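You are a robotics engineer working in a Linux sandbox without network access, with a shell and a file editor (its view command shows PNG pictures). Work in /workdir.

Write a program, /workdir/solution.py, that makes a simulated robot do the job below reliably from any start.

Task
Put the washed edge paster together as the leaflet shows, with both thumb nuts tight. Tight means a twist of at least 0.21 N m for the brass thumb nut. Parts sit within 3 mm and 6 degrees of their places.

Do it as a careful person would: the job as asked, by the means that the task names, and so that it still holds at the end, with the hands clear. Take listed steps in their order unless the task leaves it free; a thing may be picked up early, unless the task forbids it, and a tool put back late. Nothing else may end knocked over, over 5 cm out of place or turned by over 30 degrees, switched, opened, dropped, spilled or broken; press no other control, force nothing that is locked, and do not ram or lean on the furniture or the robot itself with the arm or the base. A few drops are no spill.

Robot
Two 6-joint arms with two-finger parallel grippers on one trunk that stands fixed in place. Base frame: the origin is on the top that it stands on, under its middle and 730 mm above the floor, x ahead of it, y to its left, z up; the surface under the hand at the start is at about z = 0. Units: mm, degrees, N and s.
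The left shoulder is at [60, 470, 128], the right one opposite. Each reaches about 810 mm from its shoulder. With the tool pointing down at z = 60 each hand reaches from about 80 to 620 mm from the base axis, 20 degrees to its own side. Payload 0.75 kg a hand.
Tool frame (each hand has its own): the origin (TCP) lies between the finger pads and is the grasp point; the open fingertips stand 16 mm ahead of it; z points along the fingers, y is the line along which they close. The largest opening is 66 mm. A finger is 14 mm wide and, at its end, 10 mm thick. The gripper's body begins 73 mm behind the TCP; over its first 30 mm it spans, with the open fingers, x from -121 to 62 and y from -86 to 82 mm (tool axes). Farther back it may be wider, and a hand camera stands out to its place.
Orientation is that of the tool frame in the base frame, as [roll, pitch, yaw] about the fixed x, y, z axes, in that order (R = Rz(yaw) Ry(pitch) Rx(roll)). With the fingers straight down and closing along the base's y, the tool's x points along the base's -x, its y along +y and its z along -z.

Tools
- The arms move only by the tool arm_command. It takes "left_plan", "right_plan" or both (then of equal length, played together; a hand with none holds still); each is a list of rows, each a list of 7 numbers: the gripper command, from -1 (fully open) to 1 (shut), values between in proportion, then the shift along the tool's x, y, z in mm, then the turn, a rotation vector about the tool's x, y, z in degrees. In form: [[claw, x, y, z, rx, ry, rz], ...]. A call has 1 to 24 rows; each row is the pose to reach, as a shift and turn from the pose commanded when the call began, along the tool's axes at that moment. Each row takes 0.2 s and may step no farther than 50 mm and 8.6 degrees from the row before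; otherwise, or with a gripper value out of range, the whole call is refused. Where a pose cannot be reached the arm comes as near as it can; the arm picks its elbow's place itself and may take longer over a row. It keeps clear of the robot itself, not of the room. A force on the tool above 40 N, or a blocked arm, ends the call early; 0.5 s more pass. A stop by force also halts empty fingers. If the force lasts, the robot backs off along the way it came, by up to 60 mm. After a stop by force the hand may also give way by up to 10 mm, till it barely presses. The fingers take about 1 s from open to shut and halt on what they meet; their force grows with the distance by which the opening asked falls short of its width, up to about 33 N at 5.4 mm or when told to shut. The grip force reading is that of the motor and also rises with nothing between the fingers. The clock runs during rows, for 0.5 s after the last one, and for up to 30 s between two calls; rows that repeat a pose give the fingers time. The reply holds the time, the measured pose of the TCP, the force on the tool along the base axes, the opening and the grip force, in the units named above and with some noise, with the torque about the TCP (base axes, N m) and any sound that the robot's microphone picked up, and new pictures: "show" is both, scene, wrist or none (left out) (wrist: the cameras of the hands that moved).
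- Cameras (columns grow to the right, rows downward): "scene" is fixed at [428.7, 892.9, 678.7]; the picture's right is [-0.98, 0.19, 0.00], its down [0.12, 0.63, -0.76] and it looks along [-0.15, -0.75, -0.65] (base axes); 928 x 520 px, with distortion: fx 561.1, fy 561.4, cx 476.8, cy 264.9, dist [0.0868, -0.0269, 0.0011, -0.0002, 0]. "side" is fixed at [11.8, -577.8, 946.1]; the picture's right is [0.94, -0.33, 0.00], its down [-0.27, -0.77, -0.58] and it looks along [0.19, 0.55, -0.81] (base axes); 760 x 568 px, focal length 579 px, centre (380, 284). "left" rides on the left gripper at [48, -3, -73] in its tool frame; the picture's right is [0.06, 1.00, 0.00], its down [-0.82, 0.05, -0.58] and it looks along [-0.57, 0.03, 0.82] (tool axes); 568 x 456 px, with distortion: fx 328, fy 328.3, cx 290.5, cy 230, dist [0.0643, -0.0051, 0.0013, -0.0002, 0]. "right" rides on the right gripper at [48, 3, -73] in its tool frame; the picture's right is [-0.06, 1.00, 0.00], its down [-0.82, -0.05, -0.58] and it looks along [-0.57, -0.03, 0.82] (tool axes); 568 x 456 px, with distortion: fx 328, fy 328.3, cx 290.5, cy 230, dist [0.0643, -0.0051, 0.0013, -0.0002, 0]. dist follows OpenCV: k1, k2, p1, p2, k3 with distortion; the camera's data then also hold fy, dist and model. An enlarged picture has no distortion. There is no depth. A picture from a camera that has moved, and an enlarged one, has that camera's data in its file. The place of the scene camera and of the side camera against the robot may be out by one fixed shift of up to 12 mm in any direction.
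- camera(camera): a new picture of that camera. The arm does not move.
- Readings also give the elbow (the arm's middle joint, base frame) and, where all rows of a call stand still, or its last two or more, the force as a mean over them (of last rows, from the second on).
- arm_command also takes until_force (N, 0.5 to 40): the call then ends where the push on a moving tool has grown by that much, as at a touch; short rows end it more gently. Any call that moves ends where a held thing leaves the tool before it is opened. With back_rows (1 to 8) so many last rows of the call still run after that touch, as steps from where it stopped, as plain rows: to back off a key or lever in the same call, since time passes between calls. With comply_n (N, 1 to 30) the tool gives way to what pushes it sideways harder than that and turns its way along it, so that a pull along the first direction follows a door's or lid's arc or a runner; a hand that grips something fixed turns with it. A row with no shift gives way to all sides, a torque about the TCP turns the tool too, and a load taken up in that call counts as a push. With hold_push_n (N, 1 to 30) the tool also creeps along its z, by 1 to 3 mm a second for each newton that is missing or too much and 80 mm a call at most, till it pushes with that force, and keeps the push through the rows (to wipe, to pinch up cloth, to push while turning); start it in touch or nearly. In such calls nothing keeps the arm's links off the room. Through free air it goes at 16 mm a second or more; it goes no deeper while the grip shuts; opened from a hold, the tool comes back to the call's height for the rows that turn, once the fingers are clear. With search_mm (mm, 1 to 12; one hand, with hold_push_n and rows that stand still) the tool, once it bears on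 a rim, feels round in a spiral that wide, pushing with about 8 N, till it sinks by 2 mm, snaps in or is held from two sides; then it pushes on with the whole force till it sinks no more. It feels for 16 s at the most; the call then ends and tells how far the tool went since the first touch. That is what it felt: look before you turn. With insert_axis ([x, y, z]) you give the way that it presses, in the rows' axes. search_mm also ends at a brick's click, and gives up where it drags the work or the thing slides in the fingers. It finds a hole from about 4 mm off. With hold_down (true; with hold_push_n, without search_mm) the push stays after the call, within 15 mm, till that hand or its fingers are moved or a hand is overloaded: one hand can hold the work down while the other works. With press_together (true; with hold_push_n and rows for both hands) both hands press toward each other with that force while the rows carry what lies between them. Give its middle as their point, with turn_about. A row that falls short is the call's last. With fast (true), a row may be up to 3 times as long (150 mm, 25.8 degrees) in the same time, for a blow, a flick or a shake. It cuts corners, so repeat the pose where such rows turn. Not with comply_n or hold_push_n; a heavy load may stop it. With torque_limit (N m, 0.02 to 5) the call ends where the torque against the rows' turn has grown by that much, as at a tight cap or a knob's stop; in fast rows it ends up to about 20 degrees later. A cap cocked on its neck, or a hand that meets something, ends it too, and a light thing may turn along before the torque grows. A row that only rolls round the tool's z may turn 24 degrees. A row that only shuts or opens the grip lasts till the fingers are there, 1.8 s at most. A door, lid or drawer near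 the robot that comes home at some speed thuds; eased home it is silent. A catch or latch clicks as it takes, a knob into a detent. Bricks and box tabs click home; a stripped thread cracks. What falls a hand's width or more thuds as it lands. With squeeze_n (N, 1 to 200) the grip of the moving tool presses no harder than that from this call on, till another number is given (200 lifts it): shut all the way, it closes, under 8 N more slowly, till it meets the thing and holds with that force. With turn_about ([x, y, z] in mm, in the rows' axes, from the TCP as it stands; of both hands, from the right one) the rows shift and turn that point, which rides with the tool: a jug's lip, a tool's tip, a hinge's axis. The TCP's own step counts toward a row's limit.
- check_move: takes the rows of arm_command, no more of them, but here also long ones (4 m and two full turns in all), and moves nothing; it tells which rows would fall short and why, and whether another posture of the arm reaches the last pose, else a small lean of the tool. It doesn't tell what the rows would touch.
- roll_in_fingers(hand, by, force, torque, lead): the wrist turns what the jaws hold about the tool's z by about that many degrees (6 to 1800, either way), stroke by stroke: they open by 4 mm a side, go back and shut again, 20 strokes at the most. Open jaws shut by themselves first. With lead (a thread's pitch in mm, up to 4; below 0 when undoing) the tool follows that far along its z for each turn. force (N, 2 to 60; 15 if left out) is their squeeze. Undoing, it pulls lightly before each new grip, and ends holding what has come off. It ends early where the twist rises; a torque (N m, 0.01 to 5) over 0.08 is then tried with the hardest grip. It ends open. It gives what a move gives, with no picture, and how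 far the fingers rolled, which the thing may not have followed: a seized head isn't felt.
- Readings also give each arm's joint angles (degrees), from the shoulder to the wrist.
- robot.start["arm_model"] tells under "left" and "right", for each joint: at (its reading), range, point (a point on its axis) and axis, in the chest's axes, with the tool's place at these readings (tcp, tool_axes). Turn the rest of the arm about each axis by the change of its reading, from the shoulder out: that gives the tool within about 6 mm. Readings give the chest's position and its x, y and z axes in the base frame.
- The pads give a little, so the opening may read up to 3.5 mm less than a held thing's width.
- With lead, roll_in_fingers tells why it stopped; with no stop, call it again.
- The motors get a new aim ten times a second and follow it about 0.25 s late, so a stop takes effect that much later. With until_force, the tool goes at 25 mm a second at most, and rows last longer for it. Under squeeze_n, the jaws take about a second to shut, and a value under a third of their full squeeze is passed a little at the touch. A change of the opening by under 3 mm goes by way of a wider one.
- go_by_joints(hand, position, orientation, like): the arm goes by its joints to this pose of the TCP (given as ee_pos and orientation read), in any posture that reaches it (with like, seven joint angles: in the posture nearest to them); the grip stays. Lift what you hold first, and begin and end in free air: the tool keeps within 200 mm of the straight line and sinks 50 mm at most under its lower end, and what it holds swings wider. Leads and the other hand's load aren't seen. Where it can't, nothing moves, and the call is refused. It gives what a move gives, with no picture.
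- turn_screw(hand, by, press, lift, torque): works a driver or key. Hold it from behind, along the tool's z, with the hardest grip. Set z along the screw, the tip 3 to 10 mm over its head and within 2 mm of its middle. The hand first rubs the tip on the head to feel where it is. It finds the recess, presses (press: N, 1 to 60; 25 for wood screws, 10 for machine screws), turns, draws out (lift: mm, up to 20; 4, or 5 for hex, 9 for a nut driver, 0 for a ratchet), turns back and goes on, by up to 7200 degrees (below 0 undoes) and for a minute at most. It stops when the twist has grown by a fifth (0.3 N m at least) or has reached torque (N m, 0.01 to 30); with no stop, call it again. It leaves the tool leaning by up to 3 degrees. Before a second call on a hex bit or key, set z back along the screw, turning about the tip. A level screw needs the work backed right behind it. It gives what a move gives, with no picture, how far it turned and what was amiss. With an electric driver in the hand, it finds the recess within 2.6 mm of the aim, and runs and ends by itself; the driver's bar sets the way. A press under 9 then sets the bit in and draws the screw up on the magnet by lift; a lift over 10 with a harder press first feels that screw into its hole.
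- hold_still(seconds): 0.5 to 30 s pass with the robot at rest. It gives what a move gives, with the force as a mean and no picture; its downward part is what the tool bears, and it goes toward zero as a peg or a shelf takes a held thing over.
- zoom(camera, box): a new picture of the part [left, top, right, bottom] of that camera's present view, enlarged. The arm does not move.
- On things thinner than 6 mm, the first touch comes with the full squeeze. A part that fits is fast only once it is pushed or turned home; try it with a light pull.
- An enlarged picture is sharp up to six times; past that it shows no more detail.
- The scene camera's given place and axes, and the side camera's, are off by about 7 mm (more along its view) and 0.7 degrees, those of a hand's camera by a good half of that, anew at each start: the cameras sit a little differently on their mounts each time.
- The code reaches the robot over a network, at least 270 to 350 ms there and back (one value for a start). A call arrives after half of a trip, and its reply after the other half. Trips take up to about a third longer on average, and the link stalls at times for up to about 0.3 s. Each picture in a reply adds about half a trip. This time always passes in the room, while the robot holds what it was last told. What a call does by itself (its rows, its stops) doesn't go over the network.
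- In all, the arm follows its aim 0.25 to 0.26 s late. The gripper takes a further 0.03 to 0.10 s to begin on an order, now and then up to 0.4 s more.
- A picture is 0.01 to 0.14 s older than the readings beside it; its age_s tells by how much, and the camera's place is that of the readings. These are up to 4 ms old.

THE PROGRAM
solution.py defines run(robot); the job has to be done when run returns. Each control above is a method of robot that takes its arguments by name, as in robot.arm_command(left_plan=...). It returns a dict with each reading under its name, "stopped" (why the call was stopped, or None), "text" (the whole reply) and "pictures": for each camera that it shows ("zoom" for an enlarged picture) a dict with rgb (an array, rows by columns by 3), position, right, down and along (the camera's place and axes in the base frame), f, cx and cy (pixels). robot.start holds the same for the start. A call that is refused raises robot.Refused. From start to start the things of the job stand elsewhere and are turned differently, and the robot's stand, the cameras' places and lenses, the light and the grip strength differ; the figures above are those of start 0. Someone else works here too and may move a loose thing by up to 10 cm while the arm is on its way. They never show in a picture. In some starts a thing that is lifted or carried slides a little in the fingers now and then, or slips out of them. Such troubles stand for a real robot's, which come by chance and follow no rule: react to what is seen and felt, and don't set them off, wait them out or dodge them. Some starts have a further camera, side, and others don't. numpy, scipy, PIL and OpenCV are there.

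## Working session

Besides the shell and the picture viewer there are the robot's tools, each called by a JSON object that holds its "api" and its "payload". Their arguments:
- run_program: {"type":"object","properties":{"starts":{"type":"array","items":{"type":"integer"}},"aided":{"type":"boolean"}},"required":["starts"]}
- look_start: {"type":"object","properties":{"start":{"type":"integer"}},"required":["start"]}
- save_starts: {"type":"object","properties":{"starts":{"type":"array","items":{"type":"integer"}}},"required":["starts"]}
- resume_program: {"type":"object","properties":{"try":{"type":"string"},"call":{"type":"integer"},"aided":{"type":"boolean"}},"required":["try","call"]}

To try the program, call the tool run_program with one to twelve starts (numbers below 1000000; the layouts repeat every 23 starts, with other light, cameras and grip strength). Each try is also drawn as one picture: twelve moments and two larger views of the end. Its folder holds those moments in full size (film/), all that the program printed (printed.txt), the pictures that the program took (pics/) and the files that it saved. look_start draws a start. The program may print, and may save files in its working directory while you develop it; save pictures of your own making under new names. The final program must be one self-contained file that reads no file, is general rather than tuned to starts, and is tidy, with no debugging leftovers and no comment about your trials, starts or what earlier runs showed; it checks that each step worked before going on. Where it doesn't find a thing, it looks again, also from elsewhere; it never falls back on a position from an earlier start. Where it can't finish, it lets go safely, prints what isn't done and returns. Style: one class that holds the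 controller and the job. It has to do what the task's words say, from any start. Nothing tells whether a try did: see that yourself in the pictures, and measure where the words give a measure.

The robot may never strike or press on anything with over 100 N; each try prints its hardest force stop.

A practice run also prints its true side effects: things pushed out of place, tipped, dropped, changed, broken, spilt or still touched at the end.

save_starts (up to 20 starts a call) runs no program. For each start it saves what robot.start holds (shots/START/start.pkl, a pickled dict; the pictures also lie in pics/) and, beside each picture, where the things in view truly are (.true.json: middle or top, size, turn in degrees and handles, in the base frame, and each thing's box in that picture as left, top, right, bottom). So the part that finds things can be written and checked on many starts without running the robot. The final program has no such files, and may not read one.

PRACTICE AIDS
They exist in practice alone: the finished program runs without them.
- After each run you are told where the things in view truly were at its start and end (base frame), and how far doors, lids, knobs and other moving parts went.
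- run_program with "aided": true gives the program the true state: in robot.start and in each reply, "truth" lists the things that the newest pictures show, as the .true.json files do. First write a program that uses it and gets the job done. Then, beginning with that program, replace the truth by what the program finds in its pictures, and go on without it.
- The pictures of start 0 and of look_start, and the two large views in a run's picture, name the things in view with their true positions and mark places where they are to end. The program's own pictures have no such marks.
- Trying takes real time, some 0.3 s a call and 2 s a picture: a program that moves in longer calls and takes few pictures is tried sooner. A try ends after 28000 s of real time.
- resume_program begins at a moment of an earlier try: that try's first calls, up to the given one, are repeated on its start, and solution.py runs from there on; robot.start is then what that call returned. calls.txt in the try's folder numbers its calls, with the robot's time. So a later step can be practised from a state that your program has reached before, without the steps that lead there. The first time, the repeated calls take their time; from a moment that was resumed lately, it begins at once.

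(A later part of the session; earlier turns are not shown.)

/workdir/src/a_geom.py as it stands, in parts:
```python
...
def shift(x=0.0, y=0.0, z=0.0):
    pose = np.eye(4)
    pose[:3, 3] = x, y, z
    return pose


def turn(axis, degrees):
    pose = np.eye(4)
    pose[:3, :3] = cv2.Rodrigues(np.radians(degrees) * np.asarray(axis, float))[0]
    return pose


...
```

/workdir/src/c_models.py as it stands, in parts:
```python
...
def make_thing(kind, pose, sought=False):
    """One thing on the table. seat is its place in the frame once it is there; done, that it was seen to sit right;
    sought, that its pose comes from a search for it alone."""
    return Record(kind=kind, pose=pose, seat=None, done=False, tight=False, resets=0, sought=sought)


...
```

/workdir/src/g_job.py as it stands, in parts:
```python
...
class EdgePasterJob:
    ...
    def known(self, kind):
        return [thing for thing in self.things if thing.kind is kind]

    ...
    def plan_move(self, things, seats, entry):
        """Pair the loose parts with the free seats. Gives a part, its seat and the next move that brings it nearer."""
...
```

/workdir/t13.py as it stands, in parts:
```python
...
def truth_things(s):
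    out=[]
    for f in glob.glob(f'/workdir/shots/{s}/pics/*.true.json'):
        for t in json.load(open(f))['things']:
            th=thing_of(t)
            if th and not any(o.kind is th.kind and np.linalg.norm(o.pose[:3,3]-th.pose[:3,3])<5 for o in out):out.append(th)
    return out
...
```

```bash
cd /workdir; sed -n 712,750p src/g_job.py; cat lay.txt | head -60; ls runs | tail -12; cat fv.py lg.sh; grep -h hollow runs/035*/log.txt
```

```text
    def centre_on_nut(self, arm, nut, foot, heights):
        """Bring the open fingers round the nut, by way of these heights over it, without turning the wrist."""
        for height in heights:
            tool, now = raised(self.nut_grip(nut, foot), height), tool_at(arm, arm.reading)
            tool = tool @ turn(Z, yaw_of(inv(tool) @ now))
            miss = (now - tool)[:3, 3]
            print("    at the nut", miss.round(1))
            if np.linalg.norm(miss) > 5:
                self.glide(arm, tool, 6.0)
            elif np.linalg.norm(miss[:2]) > 1.0 or abs(miss[2]) > 1.5:
                self.ease(arm, tool)

    def pull_tight(self, arm, idle, last):
        """Turn on in small steps. Gives the highest twist, beyond that of the idle wrist, that the nut has taken."""
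        twists = []
        while arm.aim[5] < last + 3 and len(twists) < 24:
            twists.append(self.roll(arm, 2.5, 24).twist - idle)
            if min(twists[-2:]) > 1.4 * TIGHT or twists[-1] > 2 * TIGHT or (len(twists) > 5 and max(twists) < 0.08):
                break
        print("    twists", np.round(twists, 2))
        return max(twists, default=0.0)

    def screw_down(self, nut):
        """Run a nut down its stud, stroke by stroke, until it is tight, and see that it sits on the keeper plate."""
        strokes = self.plan_strokes(nut)
        arm, foot = strokes.arm, nut.pose[2, 3]
        self.take_turn(arm)
        self.open_wide(arm)
        self.travel(arm, lean_into_reach(arm, raised(tool_at(arm, strokes.start), 30)))
        self.refit_frame(self.look(arm))
        self.set_jaws(arm, NUT_OPENING)
        self.centre_on_nut(arm, nut, foot, (12, 5, 1))
        idle, turned, twists = [0.05], 0.0, [0.0]
        while max(twists) < 1.4 * TIGHT and sum(twist > 1.15 * TIGHT for twist in twists) < 2 and turned < 8 * 360:
            self.roll(arm, strokes.first - arm.aim[5], 23)
            self.centre_on_nut(arm, nut, foot, (0, 0))
            self.set_jaws(arm, 0)
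            if not self.holds(arm, nut):
--- 0 ['scene', 'right', 'left', 'side'] [316.2, 157.0, 269.2] [278.5, -73.5, 268.2] [0.1, -0.2, 128.0] [60.0, 470.0, 0.0] [428.7 892.9 678.7] [  11.8 -577.8  946.1]
   blue bearing [149, 157, 17] [26, 32, 34] 165.0 0 
   blue bearing [450, 336, 17] [26, 32, 34] 89.0 0 
   brass bearing [66, 139, 12] [26, 32, 24] -67.0 0 
   brass bearing [85, 196, 12] [26, 32, 24] 81.0 0 
   brass thumb nut [316, -430, 9] [28, 28, 17] 77.0 0 
   brass thumb nut [390, -123, 9] [28, 28, 17] -177.0 0 
   edge paster frame [329, 101, 59] [210, 160, 119] 171.0 0 
   grey rubber roller [423, -123, 15] [188, 30, 30] 89.0 9 
   keeper plate [196, -53, 6] [22, 72, 12] 14.0 0 
   keeper plate [455, -298, 6] [22, 72, 12] 29.0 0 
   leaflet [574, 50, 133] [420, 193, 265] -90.0 0 
   red paste wiper [399, 522, 38] [80, 35, 75] -144.0 0 
   roller cradle [304, -255, 18] [150, 124, 36] -99.0 0 
   steel paste roller [268, -259, 34] [208, 52, 52] -99.0 7 
   white paste trough [240, 433, 13] [92, 55, 26] 95.0 0 
   yellow feed table [374, 274, 39] [106, 54, 78] -71.0 0 
--- 1 ['scene', 'right', 'left', 'side'] [307.3, 174.3, 268.9] [279.6, -72.4, 268.5] [-0.1, -0.0, 128.1] [60.0, 470.0, 0.0] [-277.9 1127.4 1314.4] [ -24.9   71.5 1068.9]
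   blue bearing [167, 364, 17] [26, 32, 34] -93.0 0 
   blue bearing [404, 167, 17] [26, 32, 34] 2.0 0 
   brass bearing [377, 366, 12] [26, 32, 24] 37.0 0 
   brass bearing [477, 65, 12] [26, 32, 24] -82.0 0 
   brass thumb nut [218, -108, 9] [28, 28, 17] -156.0 0 
   brass thumb nut [305, -253, 9] [28, 28, 17] -25.0 0 
   edge paster frame [258, 18, 59] [210, 160, 119] -174.0 0 
   grey rubber roller [188, -175, 15] [188, 30, 30] 178.0 0 
   keeper plate [200, -279, 6] [22, 72, 12] -2.0 0 
   keeper plate [425, -7, 6] [22, 72, 12] 124.0 0 
   leaflet [624, 6, 133] [420, 193, 265] -90.0 0 
   red paste wiper [196, 202, 38] [80, 35, 75] -109.0 0 
   roller cradle [428, -236, 18] [150, 124, 36] -84.0 0 
   steel paste roller [394, -250, 34] [208, 52, 52] -84.0 7 
   white paste trough [294, 238, 13] [92, 55, 26] 25.0 0 
   yellow feed table [426, 255, 39] [106, 54, 78] 19.0 0 
--- 2 ['scene', 'right', 'left', 'side'] [319.8, 149.9, 268.7] [259.2, -125.6, 293.4] [0.1, 0.0, 127.8] [60.0, 470.0, 0.0] [ 291.3 -868.1  692. ] [  30.1   21.4 1179. ]
   blue bearing [113, 30, 17] [26, 32, 34] -51.0 0 
   blue bearing [408, 361, 17] [26, 32, 34] -89.0 0 
   brass bearing [216, 210, 12] [26, 32, 24] 4.0 0 
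   brass bearing [229, 332, 12] [26, 32, 24] -159.0 0 
   brass thumb nut [274, -221, 9] [28, 28, 17] -38.0 0 
   brass thumb nut [376, -390, 9] [28, 28, 17] 141.0 0 
   edge paster frame [359, 34, 59] [210, 160, 119] 97.0 0 
   grey rubber roller [501, -339, 15] [188, 30, 30] 85.0 0 
   keeper plate [100, -246, 6] [22, 72, 12] -83.0 0 
   keeper plate [284, -131, 6] [22, 72, 12] -120.0 0 
   leaflet [614, -8, 133] [420, 193, 265] -88.0 0 
   red paste wiper [195, 9, 38] [80, 35, 75] -50.0 0 
   roller cradle [395, -270, 18] [150, 124, 36] -90.0 0 
   steel paste roller [266, -375, 21] [208, 52, 52] -91.0 3 
   white paste trough [389, 228, 13] [92, 55, 26] 122.0 0 
   yellow feed table [513, 431, 39] [106, 54, 78] 4.0 0 
--- 3 ['scene', 'right', 'left', 'side'] [300.2, 470.2, 325.5] [240.7, -342.4, 372.0] [-0.0, 0.1, 127.9] [60.0, 470.0, 0.0] [-266.9  515.8  947.6] [-148.6 -418.  1508.2]
   blue bearing [78, 45, 17] [26, 32, 34] -41.0 0 
   blue bearing [229, 9, 17] [26, 32, 34] -44.0 0 
   brass bearing [242, 84, 12] [26, 32, 24] -27.0 0 
   brass bearing [288, 200, 12] [26, 32, 24] -165.0 0 
   brass thumb nut [204, -341, 9] [28, 28, 17] -1.0 0 
   brass thumb nut [208, -539, 9] [28, 28, 17] -155.0 0 
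   edge paster frame [352, -127, 59] [210, 160, 119] -91.0 0 
   grey rubber roller [483, -434, 15] [188, 30, 30] -93.0 0 
032_start60
033_start49
033_start52
034_start49
034_start52
035_start72
035_start73
035_start75
035_start77
035_start79
035_start81
035_start82
# python3 fv.py run cols crop n1 n2 ... : overlays of fits
exec(open('/workdir/harness.py').read())
run=glob.glob(f'/workdir/runs/{sys.argv[1]}*')[0];fs=[]
for n in sys.argv[4:]:
    d=load_fit(f'{run}/f/fit{int(n):03d}.pkl');c=int(sys.argv[3])
    im=show(d,d.pose,3 if c else 1.5,bool(c))
    if c:
        k=600/max(im.shape[:2]);im=cv2.resize(im,None,fx=k,fy=k,interpolation=cv2.INTER_AREA)
    cv2.imwrite(f'/workdir/v/{n}.png',im);fs.append(f'v/{n}.png')
os.system(f'cd /workdir; python3 mont.py v/a.jpg {sys.argv[2]} {min(1800,int(sys.argv[2])*(500 if c else 750))} '+' '.join(fs))
#!/bin/bash
# lg.sh run pattern before after
sed 's/\[[0-9]*\]//g' runs/$1/log.txt | grep -n -m${5:-1} -B$3 -A$4 "$2" | cut -c1-170
  hollow 0.57933426
  hollow 0.7607426
  hollow 0.91328144
  hollow 0.93193793
  hollow 0.5108206
  hollow 0.44090042
  hollow 0.3322593
  hollow 0.54703313
```

```bash
cd /workdir; grep -A16 -e '--- 3 ' lay.txt; grep -n "keeper plate" runs/035_start72/log.txt | cut -c1-170 | head -50
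```

```text
--- 3 ['scene', 'right', 'left', 'side'] [300.2, 470.2, 325.5] [240.7, -342.4, 372.0] [-0.0, 0.1, 127.9] [60.0, 470.0, 0.0] [-266.9  515.8  947.6] [-148.6 -418.  1508.2]
   blue bearing [78, 45, 17] [26, 32, 34] -41.0 0 
   blue bearing [229, 9, 17] [26, 32, 34] -44.0 0 
   brass bearing [242, 84, 12] [26, 32, 24] -27.0 0 
   brass bearing [288, 200, 12] [26, 32, 24] -165.0 0 
   brass thumb nut [204, -341, 9] [28, 28, 17] -1.0 0 
   brass thumb nut [208, -539, 9] [28, 28, 17] -155.0 0 
   edge paster frame [352, -127, 59] [210, 160, 119] -91.0 0 
   grey rubber roller [483, -434, 15] [188, 30, 30] -93.0 0 
   keeper plate [160, -260, 6] [22, 72, 12] 82.0 0 
   keeper plate [194, -436, 6] [22, 72, 12] -2.0 0 
   letter a block [323, 486, 14] [24, 30, 27] -90.0 0 
   letter e block [255, 486, 14] [24, 30, 27] -96.0 0 
   red paste wiper [445, 308, 38] [80, 35, 75] 25.0 0 
   steel paste roller [296, -487, 21] [208, 52, 52] 100.0 78 
   white paste trough [153, -108, 13] [92, 55, 26] -71.0 0 
   yellow feed table [232, 335, 39] [106, 54, 78] -111.0 0 
31:  keeper plate: 0.88@[ 163. -263.    0.] 0.86@[ 195. -439.    0.] 0.42@[521. 582.   0.]
32:  keeper plate: 0.86@[ 195. -439.    0.] 0.42@[521. 582.   0.] 0.15@[439. 293.   0.]
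214:== call 289 t=571.5 keeper plate
215:keeper plate: right hand, cost 1.0, to the frame
216:[129][130]  keeper plate: 0.96 of 364 [ 0.7 -0.7 -0.6 -0.5 -0.  -0.4]
220:[131][132]  held keeper plate: 0.70 of 333 [-0.2 -0.2  0.1 -0.1 -0.4 -0.1] 20.9
222:[133][134]  held keeper plate: 0.84 of 302 [ 0.6  0.1 -0.2  0.  -0.2  0.1] 20.9
227:[137][138]  held keeper plate: 0.90 of 311 [-0.1 -0.  -0.3  0.1  0.6  0. ] 20.9
234:== call 333 t=627.0 keeper plate
236:[143][144]  seated keeper plate: 0.94 of 332 [-0.7  1.1  0.1  0.4 -0.1 -0.3]
237:== call 336 t=630.3 keeper plate
238:== call 357 t=635.0 keeper plate
239:  keeper plate: 0.92@[ 196. -438.   -0.] 0.58@[ 220. -435.   11.] 0.30@[ 201. -453.   36.]
240:== call 401 t=698.6 keeper plate
241:  keeper plate: 0.78@[ 170. -412.   -0.] 0.64@[ 173. -416.   11.] 0.33@[ 163. -441.   36.]
242:keeper plate: right hand, cost 4.9, to the frame
243:[145][146]  keeper plate: 0.98 of 290 [ 0.1 -0.2  0.5  0.   0.  -0.2]
247:[147][148]  held keeper plate: 0.90 of 195 [-0.6 -0.   0.3  0.3  0.6 -0.2] 20.6
249:[149][150]  held keeper plate: 0.26 of 218 [-2.3 -0.9 -0.3  0.1 -2.2 -0.9] 20.6
250:Trouble: the keeper plate is not in the fingers as it should be.
253:== call 432 t=746.5 keeper plate
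254:  keeper plate: 0.77@[463. -27.   0.] 0.28@[497. -77.  11.] 0.15@[438. -16.  36.]
255:== call 457 t=800.5 keeper plate
256:  keeper plate: 0.83@[463. -90.  -0.] 0.40@[ 275. -197.   11.] 0.36@[457. -94.  10.]
257:== call 488 t=863.2 keeper plate
258:  keeper plate: 0.92@[462. -31.  -0.] 0.47@[472. -34.  11.] 0.29@[453. -53.  36.]
259:== call 527 t=937.3 keeper plate
260:  keeper plate: 0.84@[461. -93.  -0.] 0.52@[65. 29. -0.] 0.36@[455. -96.  10.]
261:== call 558 t=1000.1 keeper plate
262:  keeper plate: 0.93@[460. -34.   0.] 0.52@[483. -42.  11.] 0.24@[250. 321.   0.]
263:== call 596 t=1067.1 keeper plate
264:  keeper plate: 0.80@[456. -93.   0.] 0.52@[360. -11.  11.] 0.42@[448. -84.  11.]
265:Trouble: no hand can get at the keeper plate.
266:== call 612 t=1090.6 keeper plate
267:Trouble: no hand can get at the keeper plate.
268:== call 612 t=1090.6 keeper plate
269:Trouble: no hand can get at the keeper plate.
270:== call 612 t=1090.6 keeper plate
271:Trouble: no hand can get at the keeper plate.
272:== call 612 t=1090.6 keeper plate
273:Trouble: no hand can get at the keeper plate.
274:== call 612 t=1090.6 keeper plate
275:Trouble: no hand can get at the keeper plate.
276:== call 612 t=1090.6 keeper plate
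277:Trouble: no hand can get at the keeper plate.
278:== call 612 t=1090.6 keeper plate
279:Trouble: no hand can get at the keeper plate.
280:== call 612 t=1090.6 keeper plate
281:Trouble: no hand can get at the keeper plate.
282:== call 612 t=1090.6 keeper plate
```

```bash
cd /workdir; cat t13.py | head -40; cat t34.py; cat e3.py; cat slides.py; ls shots/3 shots/3/pics
```

```text
exec(open('/workdir/dev.py').read())
NAMES={'trough':TROUGH,'brass bearing':BRASS_BEARING,'blue bearing':BLUE_BEARING,'steel':STEEL_ROLLER,'rubber':RUBBER_ROLLER,'keeper':KEEPER,'thumb':NUT,'feed':FEED_TABLE,'wiper':WIPER,'frame':FRAME,'cradle':CRADLE,'leaflet':LEAFLET}
def thing_of(t):
    for n,k in NAMES.items():
        if n in t['name']:
            R=turn(Z,t['yaw'])
            if k is STEEL_ROLLER and t['centre'][2]<24:R=R@turn(Y,-3.2)
            if k is WIPER and t['centre'][2]<30:R=R@WIPER.rests[1]
            P=shift(*t['centre'])@R@shift(*-k.shape.middle)
            if k in(FRAME,CRADLE,LEAFLET):P[2,3]=0
            if k is WIPER:P[2,3]-=lowest_point(k.shape,P)
            return make_thing(k,P)
def truth_things(s):
    out=[]
    for f in glob.glob(f'/workdir/shots/{s}/pics/*.true.json'):
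        for t in json.load(open(f))['things']:
            th=thing_of(t)
            if th and not any(o.kind is th.kind and np.linalg.norm(o.pose[:3,3]-th.pose[:3,3])<5 for o in out):out.append(th)
    return out
if __name__=='__main__':
  import io,contextlib
  for s in map(int,sys.argv[1:]):
    st=pickle.load(open(f'shots/{s}/start.pkl','rb'));job=EdgePasterJob(Record(start=st,Refused=KeyError));job.things=truth_things(s)
    if not job.known(LEAFLET):job.things.append(make_thing(LEAFLET,shift(620,0,0)@turn(Z,-90)))
    job.frame=job.known(FRAME)[0];line=[];t0=time.time()
    for kind,seats,entry in STEPS:
        seats=list(seats)
        for k in range(6):
            c=[t for t in job.known(kind) if t.seat is None]
            if not c or not seats:break
            try:
                with contextlib.redirect_stdout(io.StringIO()): th,seat,m=job.plan_move(c,seats,entry)
            except RuntimeError: line.append(kind.name[:5]+' FAIL');break
            tilt=lambda P:int(np.degrees(np.arccos(min(1,-(P@kind.grasps[m.grasp])[2,2]))))
            line.append(kind.name[:3]+f' {"" if m.target.seat else "R"}{m.arm.hand[0]}{m.cost:.0f}/{tilt(m.take)}')
            th.pose=m.leave
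            if m.target.seat:
                th.seat=seat;seats.remove(seat)
                if kind is NUT:
                    try:k=job.plan_strokes(th);line[-1]+=f'[{k.arm.hand[0]}{k.last-k.first} e{k.start[2]:.0f}]'
exec(open('/workdir/harness.py').read())
import re
QUIET[0]=True
def first_state(run):
    f=sorted(glob.glob(f'/workdir/runs/{run}/f/state*.pkl'),key=lambda f:int(re.findall(r'state(\d+)',f)[0]))[0]
    return load_state(None,f),int(re.findall(r'state(\d+)',f)[0])
if __name__=='__main__':
  for run in sys.argv[1:]:
    job,n=first_state(run);shots=load_shots(run,job,0,n);lay=int(run.split('start')[1])%23
    t=[t for t in truth_things(lay) if t.kind is LEAFLET]
    old=job.known(LEAFLET);job.things=[job.frame]
    print(run,len(shots),'true',t[0].pose[:2,3] if t else None,'old',old[0].pose[:2,3] if old else None)
    f=find_kind(shots,LEAFLET,job.screens(),True)
    p,s=PROFILE;print(''.join(' ' if b==0 else str(min(9,int(10*a/b))) for a,b in zip(p[::2],s[::2])))
exec(open('/workdir/harness.py').read())
CAP[0]=99999
def body(job):
    for lay in range(23):
        try: os.close(os.open(f'/workdir/lock/{lay}',os.O_CREAT|os.O_EXCL))
        except FileExistsError: continue
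        job.things=truth_things(lay)
        if not job.known(LEAFLET):job.things.append(make_thing(LEAFLET,shift(620,0,0)@turn(Z,-90)))
        job.frame=job.known(FRAME)[0];body=job.obstacles()[-3:]
        for kind,seats,entry in STEPS:
            things=job.known(kind);seats=list(seats)
            hard=[t for t in things if gap_to(body,kind.shape,t.pose,100)<75 or (kind is WIPER and t.pose[2,2]<.9)]
            for th in hard:
                line=[]
                for k in range(4):
                    n=job.robot.n;t0=time.time()
                    with contextlib.redirect_stdout(io.StringIO()): _,seat,m=job.plan_move([th],seats,entry)
                    if m is None:
                        p=plan_push(job.arms,kind,th.pose,job.obstacles(th),job.permits)
                        line.append(f'PUSH {None if p is None else (p.stroke.round(),p.start[:3,2].round(2))} n{job.robot.n-n} {time.time()-t0:.0f}s')
                        if p is None:break
                        th.pose=shift(*p.stroke*.88)@th.pose;continue
                    tilt=lambda P:int(np.degrees(np.arccos(min(1,-(P@kind.grasps[m.grasp])[2,2]))))
                    line.append(f'{"" if m.target.seat else "R"}{m.arm.hand[0]}{m.cost:.0f}/{tilt(m.take)}>{tilt(m.leave)} n{job.robot.n-n} {time.time()-t0:.0f}s')
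                    if k==0:line.insert(0,str(th.pose[:2,3].round()))
                    th.pose=m.leave
                    if m.target.seat:break
                print(lay,kind.name,*line,flush=True)
            for th,seat in zip(things,seats): th.pose=job.frame.pose@shift(*seat);th.seat=seat
def run(robot): drive(robot,body=body)
import re,sys,glob
for run in sys.argv[1:]:
  for f in sorted(glob.glob(f'runs/{run}*/log.txt')):
    out=[]
    for l in open(f):
        m=re.search(r'held (.*?): ([\d.]+) of (\d+) \[(.*?)\] (.*)',l)
        if m:
            v=[float(x) for x in m.group(4).split()]
            if abs(v[4])>4 or abs(v[2])>2.5 and abs(v[4])<2 or float(m.group(2))<.5: out.append(l.strip()[:110])
        if 'Trouble' in l or 'left the' in l: out.append(l.strip()[:150])
    print('##',f);print('\n'.join(out[:14]))
shots/3:
pics
start.pkl

shots/3/pics:
000_left.json
000_left.png
000_left.true.json
000_right.json
000_right.png
000_right.true.json
000_scene.json
000_scene.png
000_scene.true.json
000_side.json
000_side.png
000_side.true.json
```

```bash
cd /workdir; for f in runs/0[2-3]*/replies.txt; do grep -v truth $f | grep -i "thud\|left the\|leaves\|slip" | cut -c1-230 | sed "s|^|$(dirname $f | cut -d/ -f2) |"; done | head -60; python3 slides.py 035
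```

```text
025_start47 610 arm_command t=1204.7 left pos=[353.1, 309.1, 283.7] F=[8.4, -2.5, 4.4] op=0.0 gf=19.6 stop=stopped in row 9 (left hand): the held thing left the tool; the commanded pose is now the measured one heard: thud stopped in row 9 (le
032_start52 149 arm_command t=354.5 left pos=[256.4, 270.8, 156.9] F=[4.9, -5.7, 1.5] op=0.0 gf=25.7 stop=stopped in row 8 (left hand): the held thing left the tool; the commanded pose is now the measured one stopped in row 8 (left hand): the
032_start56 600 arm_command t=1185.6 left pos=[111.8, 15.3, 173.0] F=[0.4, -6.6, 1.8] op=0.0 gf=25.9 stop=stopped in row 11 (left hand): the held thing left the tool; the commanded pose is now the measured one stopped in row 11 (left hand): t
035_start72 431 arm_command t=745.2 right pos=[323.6, 4.3, 150.0] F=[5.7, 13.6, 2.0] op=0.1 gf=24.3 stop=stopped in row 8 (right hand): the held thing left the tool; the commanded pose is now the measured one stopped in row 8 (right hand): th
035_start73 176 arm_command t=387.5 left pos=[106.5, 69.2, 106.1] F=[0.9, -1.6, 4.3] op=31.4 gf=0.1 stop=None heard: thud
035_start73 177 arm_command t=388.6 left pos=[106.0, 71.4, 99.3] F=[-0.2, 1.8, -4.5] op=0.0 gf=14.4 stop=stopped in row 2 (left hand): the held thing left the tool; the commanded pose is now the measured one stopped in row 2 (left hand): the 
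035_start82 392 arm_command t=781.1 right pos=[225.0, -301.3, 175.6] F=[3.5, 4.3, 2.3] op=0.1 gf=20.2 stop=stopped in row 11 (right hand): the held thing left the tool; the commanded pose is now the measured one heard: thud stopped in row 11 
## runs/035_start72/log.txt
[149][150]  held keeper plate: 0.26 of 218 [-2.3 -0.9 -0.3  0.1 -2.2 -0.9] 20.6
Trouble: the keeper plate is not in the fingers as it should be.
SAID 431 stopped in row 8 (right hand): the held thing left the tool; the commanded pose is now the measured one
Trouble: the right hand was held up: stopped in row 8 (right hand): the held thing left the tool; the commanded pose is now the measured one.
Trouble: no hand can get at the keeper plate.
Trouble: no hand can get at the keeper plate.
Trouble: no hand can get at the keeper plate.
Trouble: no hand can get at the keeper plate.
Trouble: no hand can get at the keeper plate.
Trouble: no hand can get at the keeper plate.
Trouble: no hand can get at the keeper plate.
Trouble: no hand can get at the keeper plate.
Trouble: no hand can get at the keeper plate.
Trouble: no hand can get at the keeper plate.
## runs/035_start73/log.txt
SAID 177 stopped in row 2 (left hand): the held thing left the tool; the commanded pose is now the measured one
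Trouble: the left hand was held up: stopped in row 2 (left hand): the held thing left the tool; the commanded pose is now the measured one.
[71][72]  held steel roller: 0.82 of 400 [ 0.7  0.   0.8  0.  -4.1  0.1] 35.1
[211][212]  held feed table: 0.79 of 400 [ 2.2  0.   4.9 -0.  -1.  -0.2] 7.2
## runs/035_start75/log.txt
Trouble: the trough is not where it was.
[161][162]  held keeper plate: 0.88 of 257 [  4.8   0.    4.5   0.5 -28.7  -0.1] 21.0
## runs/035_start77/log.txt
[33][34]  held brass bearing: 0.77 of 400 [ 0.4  0.1 -1.5  0.1  8.8 -0. ] 25.5
[185][186]  held thumb nut: 0.74 of 273 [-0.5 -0.1 -1.4 -0.1  5.9  0. ] 27.2
## runs/035_start79/log.txt
Trouble: the trough is not where it was.
[131][132]  held rubber roller: 0.79 of 339 [ 0.7 -0.1  9.1  0.   8.7 -0.4] 29.6
## runs/035_start81/log.txt
Trouble: the brass bearing is not where it was.
[117][118]  held rubber roller: 0.76 of 252 [  4.3   0.    2.7   0.2 -33.2   0.7] 29.4
## runs/035_start82/log.txt
[19][20]  held trough: 0.96 of 180 [ 0.5 -0.   2.7  0.2 -1.1 -0. ] 53.8
[113][114]  held blue bearing: 0.91 of 400 [ 0.7 -0.1 -0.1 -0.2 -4.1  0.3] 25.3
SAID 392 heard: thud stopped in row 11 (right hand): the held thing left the tool; the commanded pose is now the measured one
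Trouble: the right hand was held up: stopped in row 11 (right hand): the held thing left the tool; the commanded pose is now the measured one.
[181][182]  held thumb nut: 0.86 of 227 [ 0.5  0.   2.9  0.2  0.6 -0. ] 26.4
[207][208]  held thumb nut: 0.79 of 186 [-3.  -0.2  9.9 -0.   4.3  0.1] 26.3
Trouble: the thumb nut is not in its place.
Trouble: the thumb nut was not found.
Trouble: the thumb nut was not found.
Trouble: the thumb nut was not found.
Trouble: the thumb nut was not found.
```

```bash
cd /workdir; mkdir -p old/c6; cp src/* old/c6/; cat > t45.py <<'EOF'
exec(open('/workdir/t13.py').read().split("if __name__")[0])
import io,contextlib
for s in map(int,sys.argv[1:]):
    st=pickle.load(open(f'shots/{s}/start.pkl','rb'));job=EdgePasterJob(Record(start=st,Refused=KeyError));job.things=truth_things(s);job.permits=clear_of_body
    if not job.known(LEAFLET):job.things.append(make_thing(LEAFLET,shift(620,0,0)@turn(Z,-90)))
    job.frame=job.known(FRAME)[0];line=[];t0=time.time()
    for kind,seats,entry in STEPS:
        seats=list(seats)
        for k in range(6):
            c=[t for t in job.known(kind) if t.seat is None]
            if not c or not seats:break
            with contextlib.redirect_stdout(io.StringIO()): th,seat,m=job.plan_move(c,seats,entry)
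            if m is None: line.append(kind.name[:5]+' PUSH');th.pose=job.frame.pose@shift(*seat);th.seat=seat;seats.remove(seat);continue
            tilt=lambda P:int(np.degrees(np.arccos(min(1,-(P@kind.grasps[m.grasp])[2,2]))))
            line.append(kind.name[:3]+f' {"" if m.target.seat else "R"}{m.arm.hand[0]}{m.cost:.0f}/{tilt(m.leave)}'+('*' if kind.costs[m.grasp] else ''))
            th.pose=m.leave
            if m.target.seat: th.seat=seat;seats.remove(seat)
    print(s,', '.join(line),f'{time.time()-t0:.0f}s',flush=True)
EOF
export OMP_NUM_THREADS=1 OPENBLAS_NUM_THREADS=1
(python3 t45.py 0 1 2 3 4 5 6 7 8 9 10 11 > o1.txt 2>&1 &) ; python3 t45.py 12 13 14 15 16 17 18 19 20 21 22 > o2.txt 2>&1; sleep 20; cat o1.txt o2.txt
```

```text
0 troug PUSH, bra l1/0, bra l1/0, ste Rr2/5, ste l1/0, blu l0/0, blu l2/0*, rub r6/22*, kee l1/0, kee r3/20, thu r1/9, thu r2/30, fee l0/0, wip l1/0 105s
1 tro l0/0, bra l0/0, bra l1/9, ste r1/0, blu l0/0, blue  PUSH, rub r0/0, kee r1/0, kee r2/9, thu r0/0, thu r0/9, fee l0/0, wip l1/0 15s
2 tro l0/0, bra l0/0, bra l4/20, ste r2/10, blu r0/0, blu l2/0*, rub r1/10, kee r1/0, kee l4/30, thu r0/0, thu r2/30, fee l0/10, wip l1/0 12s
3 tro r0/0, bra r1/10, bra l3/20, ste r1/0, blu r0/0, blu r2/10*, rub r0/0, kee r1/0, keepe PUSH, thu r0/0, thu r1/10, fee Rl0/0, fee r0/0, wip Rl1/0, wip r1/0 20s
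4 tro l1/10, bra l1/0, brass PUSH, ste r1/0, blu l0/9, blu l3/19*, rub r1/10, kee r2/10, keepe PUSH, thu r0/0, thu r0/0, fee l2/19, wip l1/0 18s
5 tro l1/10, bra l1/0, bra Rl1/9, bra r1/9, ste r1/0, blu r1/9, blue  PUSH, rub r0/0, kee r1/0, kee r2/9, thu r0/0, thumb PUSH, fee l1/9, wip r1/0 42s
6 tro l1/10, bra l0/0, bra Rl2/9, bra r1/10, ste r1/0, blu l0/0, blue  PUSH, rub r0/0, kee r1/0, keepe PUSH, thu r0/0, thu r1/9, fee l1/9, wip l2/20 24s
7 tro l0/0, bra l0/0, bra r1/10, ste r1/0, blu l0/0, blu Rl5/0*, blu r2/0*, rub r2/10, kee r1/0, kee l3/20, thu r0/0, thu r2/20, fee l0/0, wip l1/0 17s
8 tro l2/19, bra l1/9, bra r2/19, ste r1/0, blu r2/10*, blu l3/19*, rub r0/0, kee r1/0, kee r1/10, thu r0/0, thu r0/9, fee Rl0/0, fee r0/0, wip Rl31/40*, wip Rl6/40, wip r1/0 17s
12 tro r0/0, bra r2/20, bra r3/30, ste r1/0, blu l2/30, blu l4/30*, rub Rr6/4*, rub r0/0, kee r1/0, kee r3/20, thu r0/0, thu r0/0, fee Rl1/9, fee r0/0, wip Rl1/0, wip r1/0 29s
13 tro l1/0, bra l1/0, bra l5/40, ste Rr8/8*, ste r1/0, blu l0/0, blu l5/30*, rub r0/0, kee r1/0, kee l1/0, thu r0/0, thu l1/9, fee l0/0, wip l2/10 46s
14 tro l1/10, bra l0/0, bra Rl1/0, bra r0/0, ste r1/0, blu r0/0, blu l2/0*, rub Rr6/4*, rub r1/10, kee r1/0, kee l2/10, thu r0/0, thu r1/19, fee Rl1/0, fee r1/19, wip r1/0 33s
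15 tro l1/0, bra l0/0, bra l3/20, ste r1/0, blu l1/10, blu r2/0*, rub r1/0, kee r1/0, kee Rr2/0, kee l1/0, thu r0/0, thu l0/10, fee l0/0, wip l3/20 21s
16 tro l0/0, bra l0/0, bra l2/20, ste r1/0, blu l0/0, blu l3/20*, rub r1/10, kee r1/0, kee Rr4/9, kee l1/10, thu l0/0, thu r1/10, fee l0/0, wip l1/0 24s
17 tro l0/0, bra l0/0, bra l2/19, ste r1/0, blu l0/0, blu r2/10*, rub r3/19*, kee r1/0, kee r1/0, thu r0/0, thu r0/0, fee l1/10, wip l1/0 14s
18 tro r1/0, bra l2/19, bra l3/30, ste r1/0, blu l1/19, blue  PUSH, rub r0/0, kee r1/0, kee r4/10*, thu r0/0, thu r0/0, fee Rl0/0, fee r0/0, wip l4/20 17s
19 tro r1/10, bra l1/9, bra l3/19, ste r1/0, blu l0/9, blu r2/10*, rub r2/0, kee r1/0, kee r2/10, thu r0/0, thu r0/9, fee l2/30, wip r1/0 12s
20 tro r1/0, bra l0/0, brass PUSH, ste r1/0, blu l0/0, blu l2/0*, rub r1/10, kee r1/0, kee r2/9, thu r0/0, thumb PUSH, fee l0/0, wip l1/0 28s
21 tro l0/0, bra l0/0, bra r1/10, ste r1/0, blu l2/0*, blu Rl1/9, blu r0/10, rub r0/0, kee r1/0, kee r2/10, thu r0/0, thu r1/10, fee l0/0, wip l1/0 22s
22 troug PUSH, bra l0/0, bra l2/19, ste r1/0, blu l0/0, blu l3/19*, rub r1/10, kee l1/0, kee r1/0, thu l0/9, thu r0/0, fee l0/0, wip l1/0 14s
```

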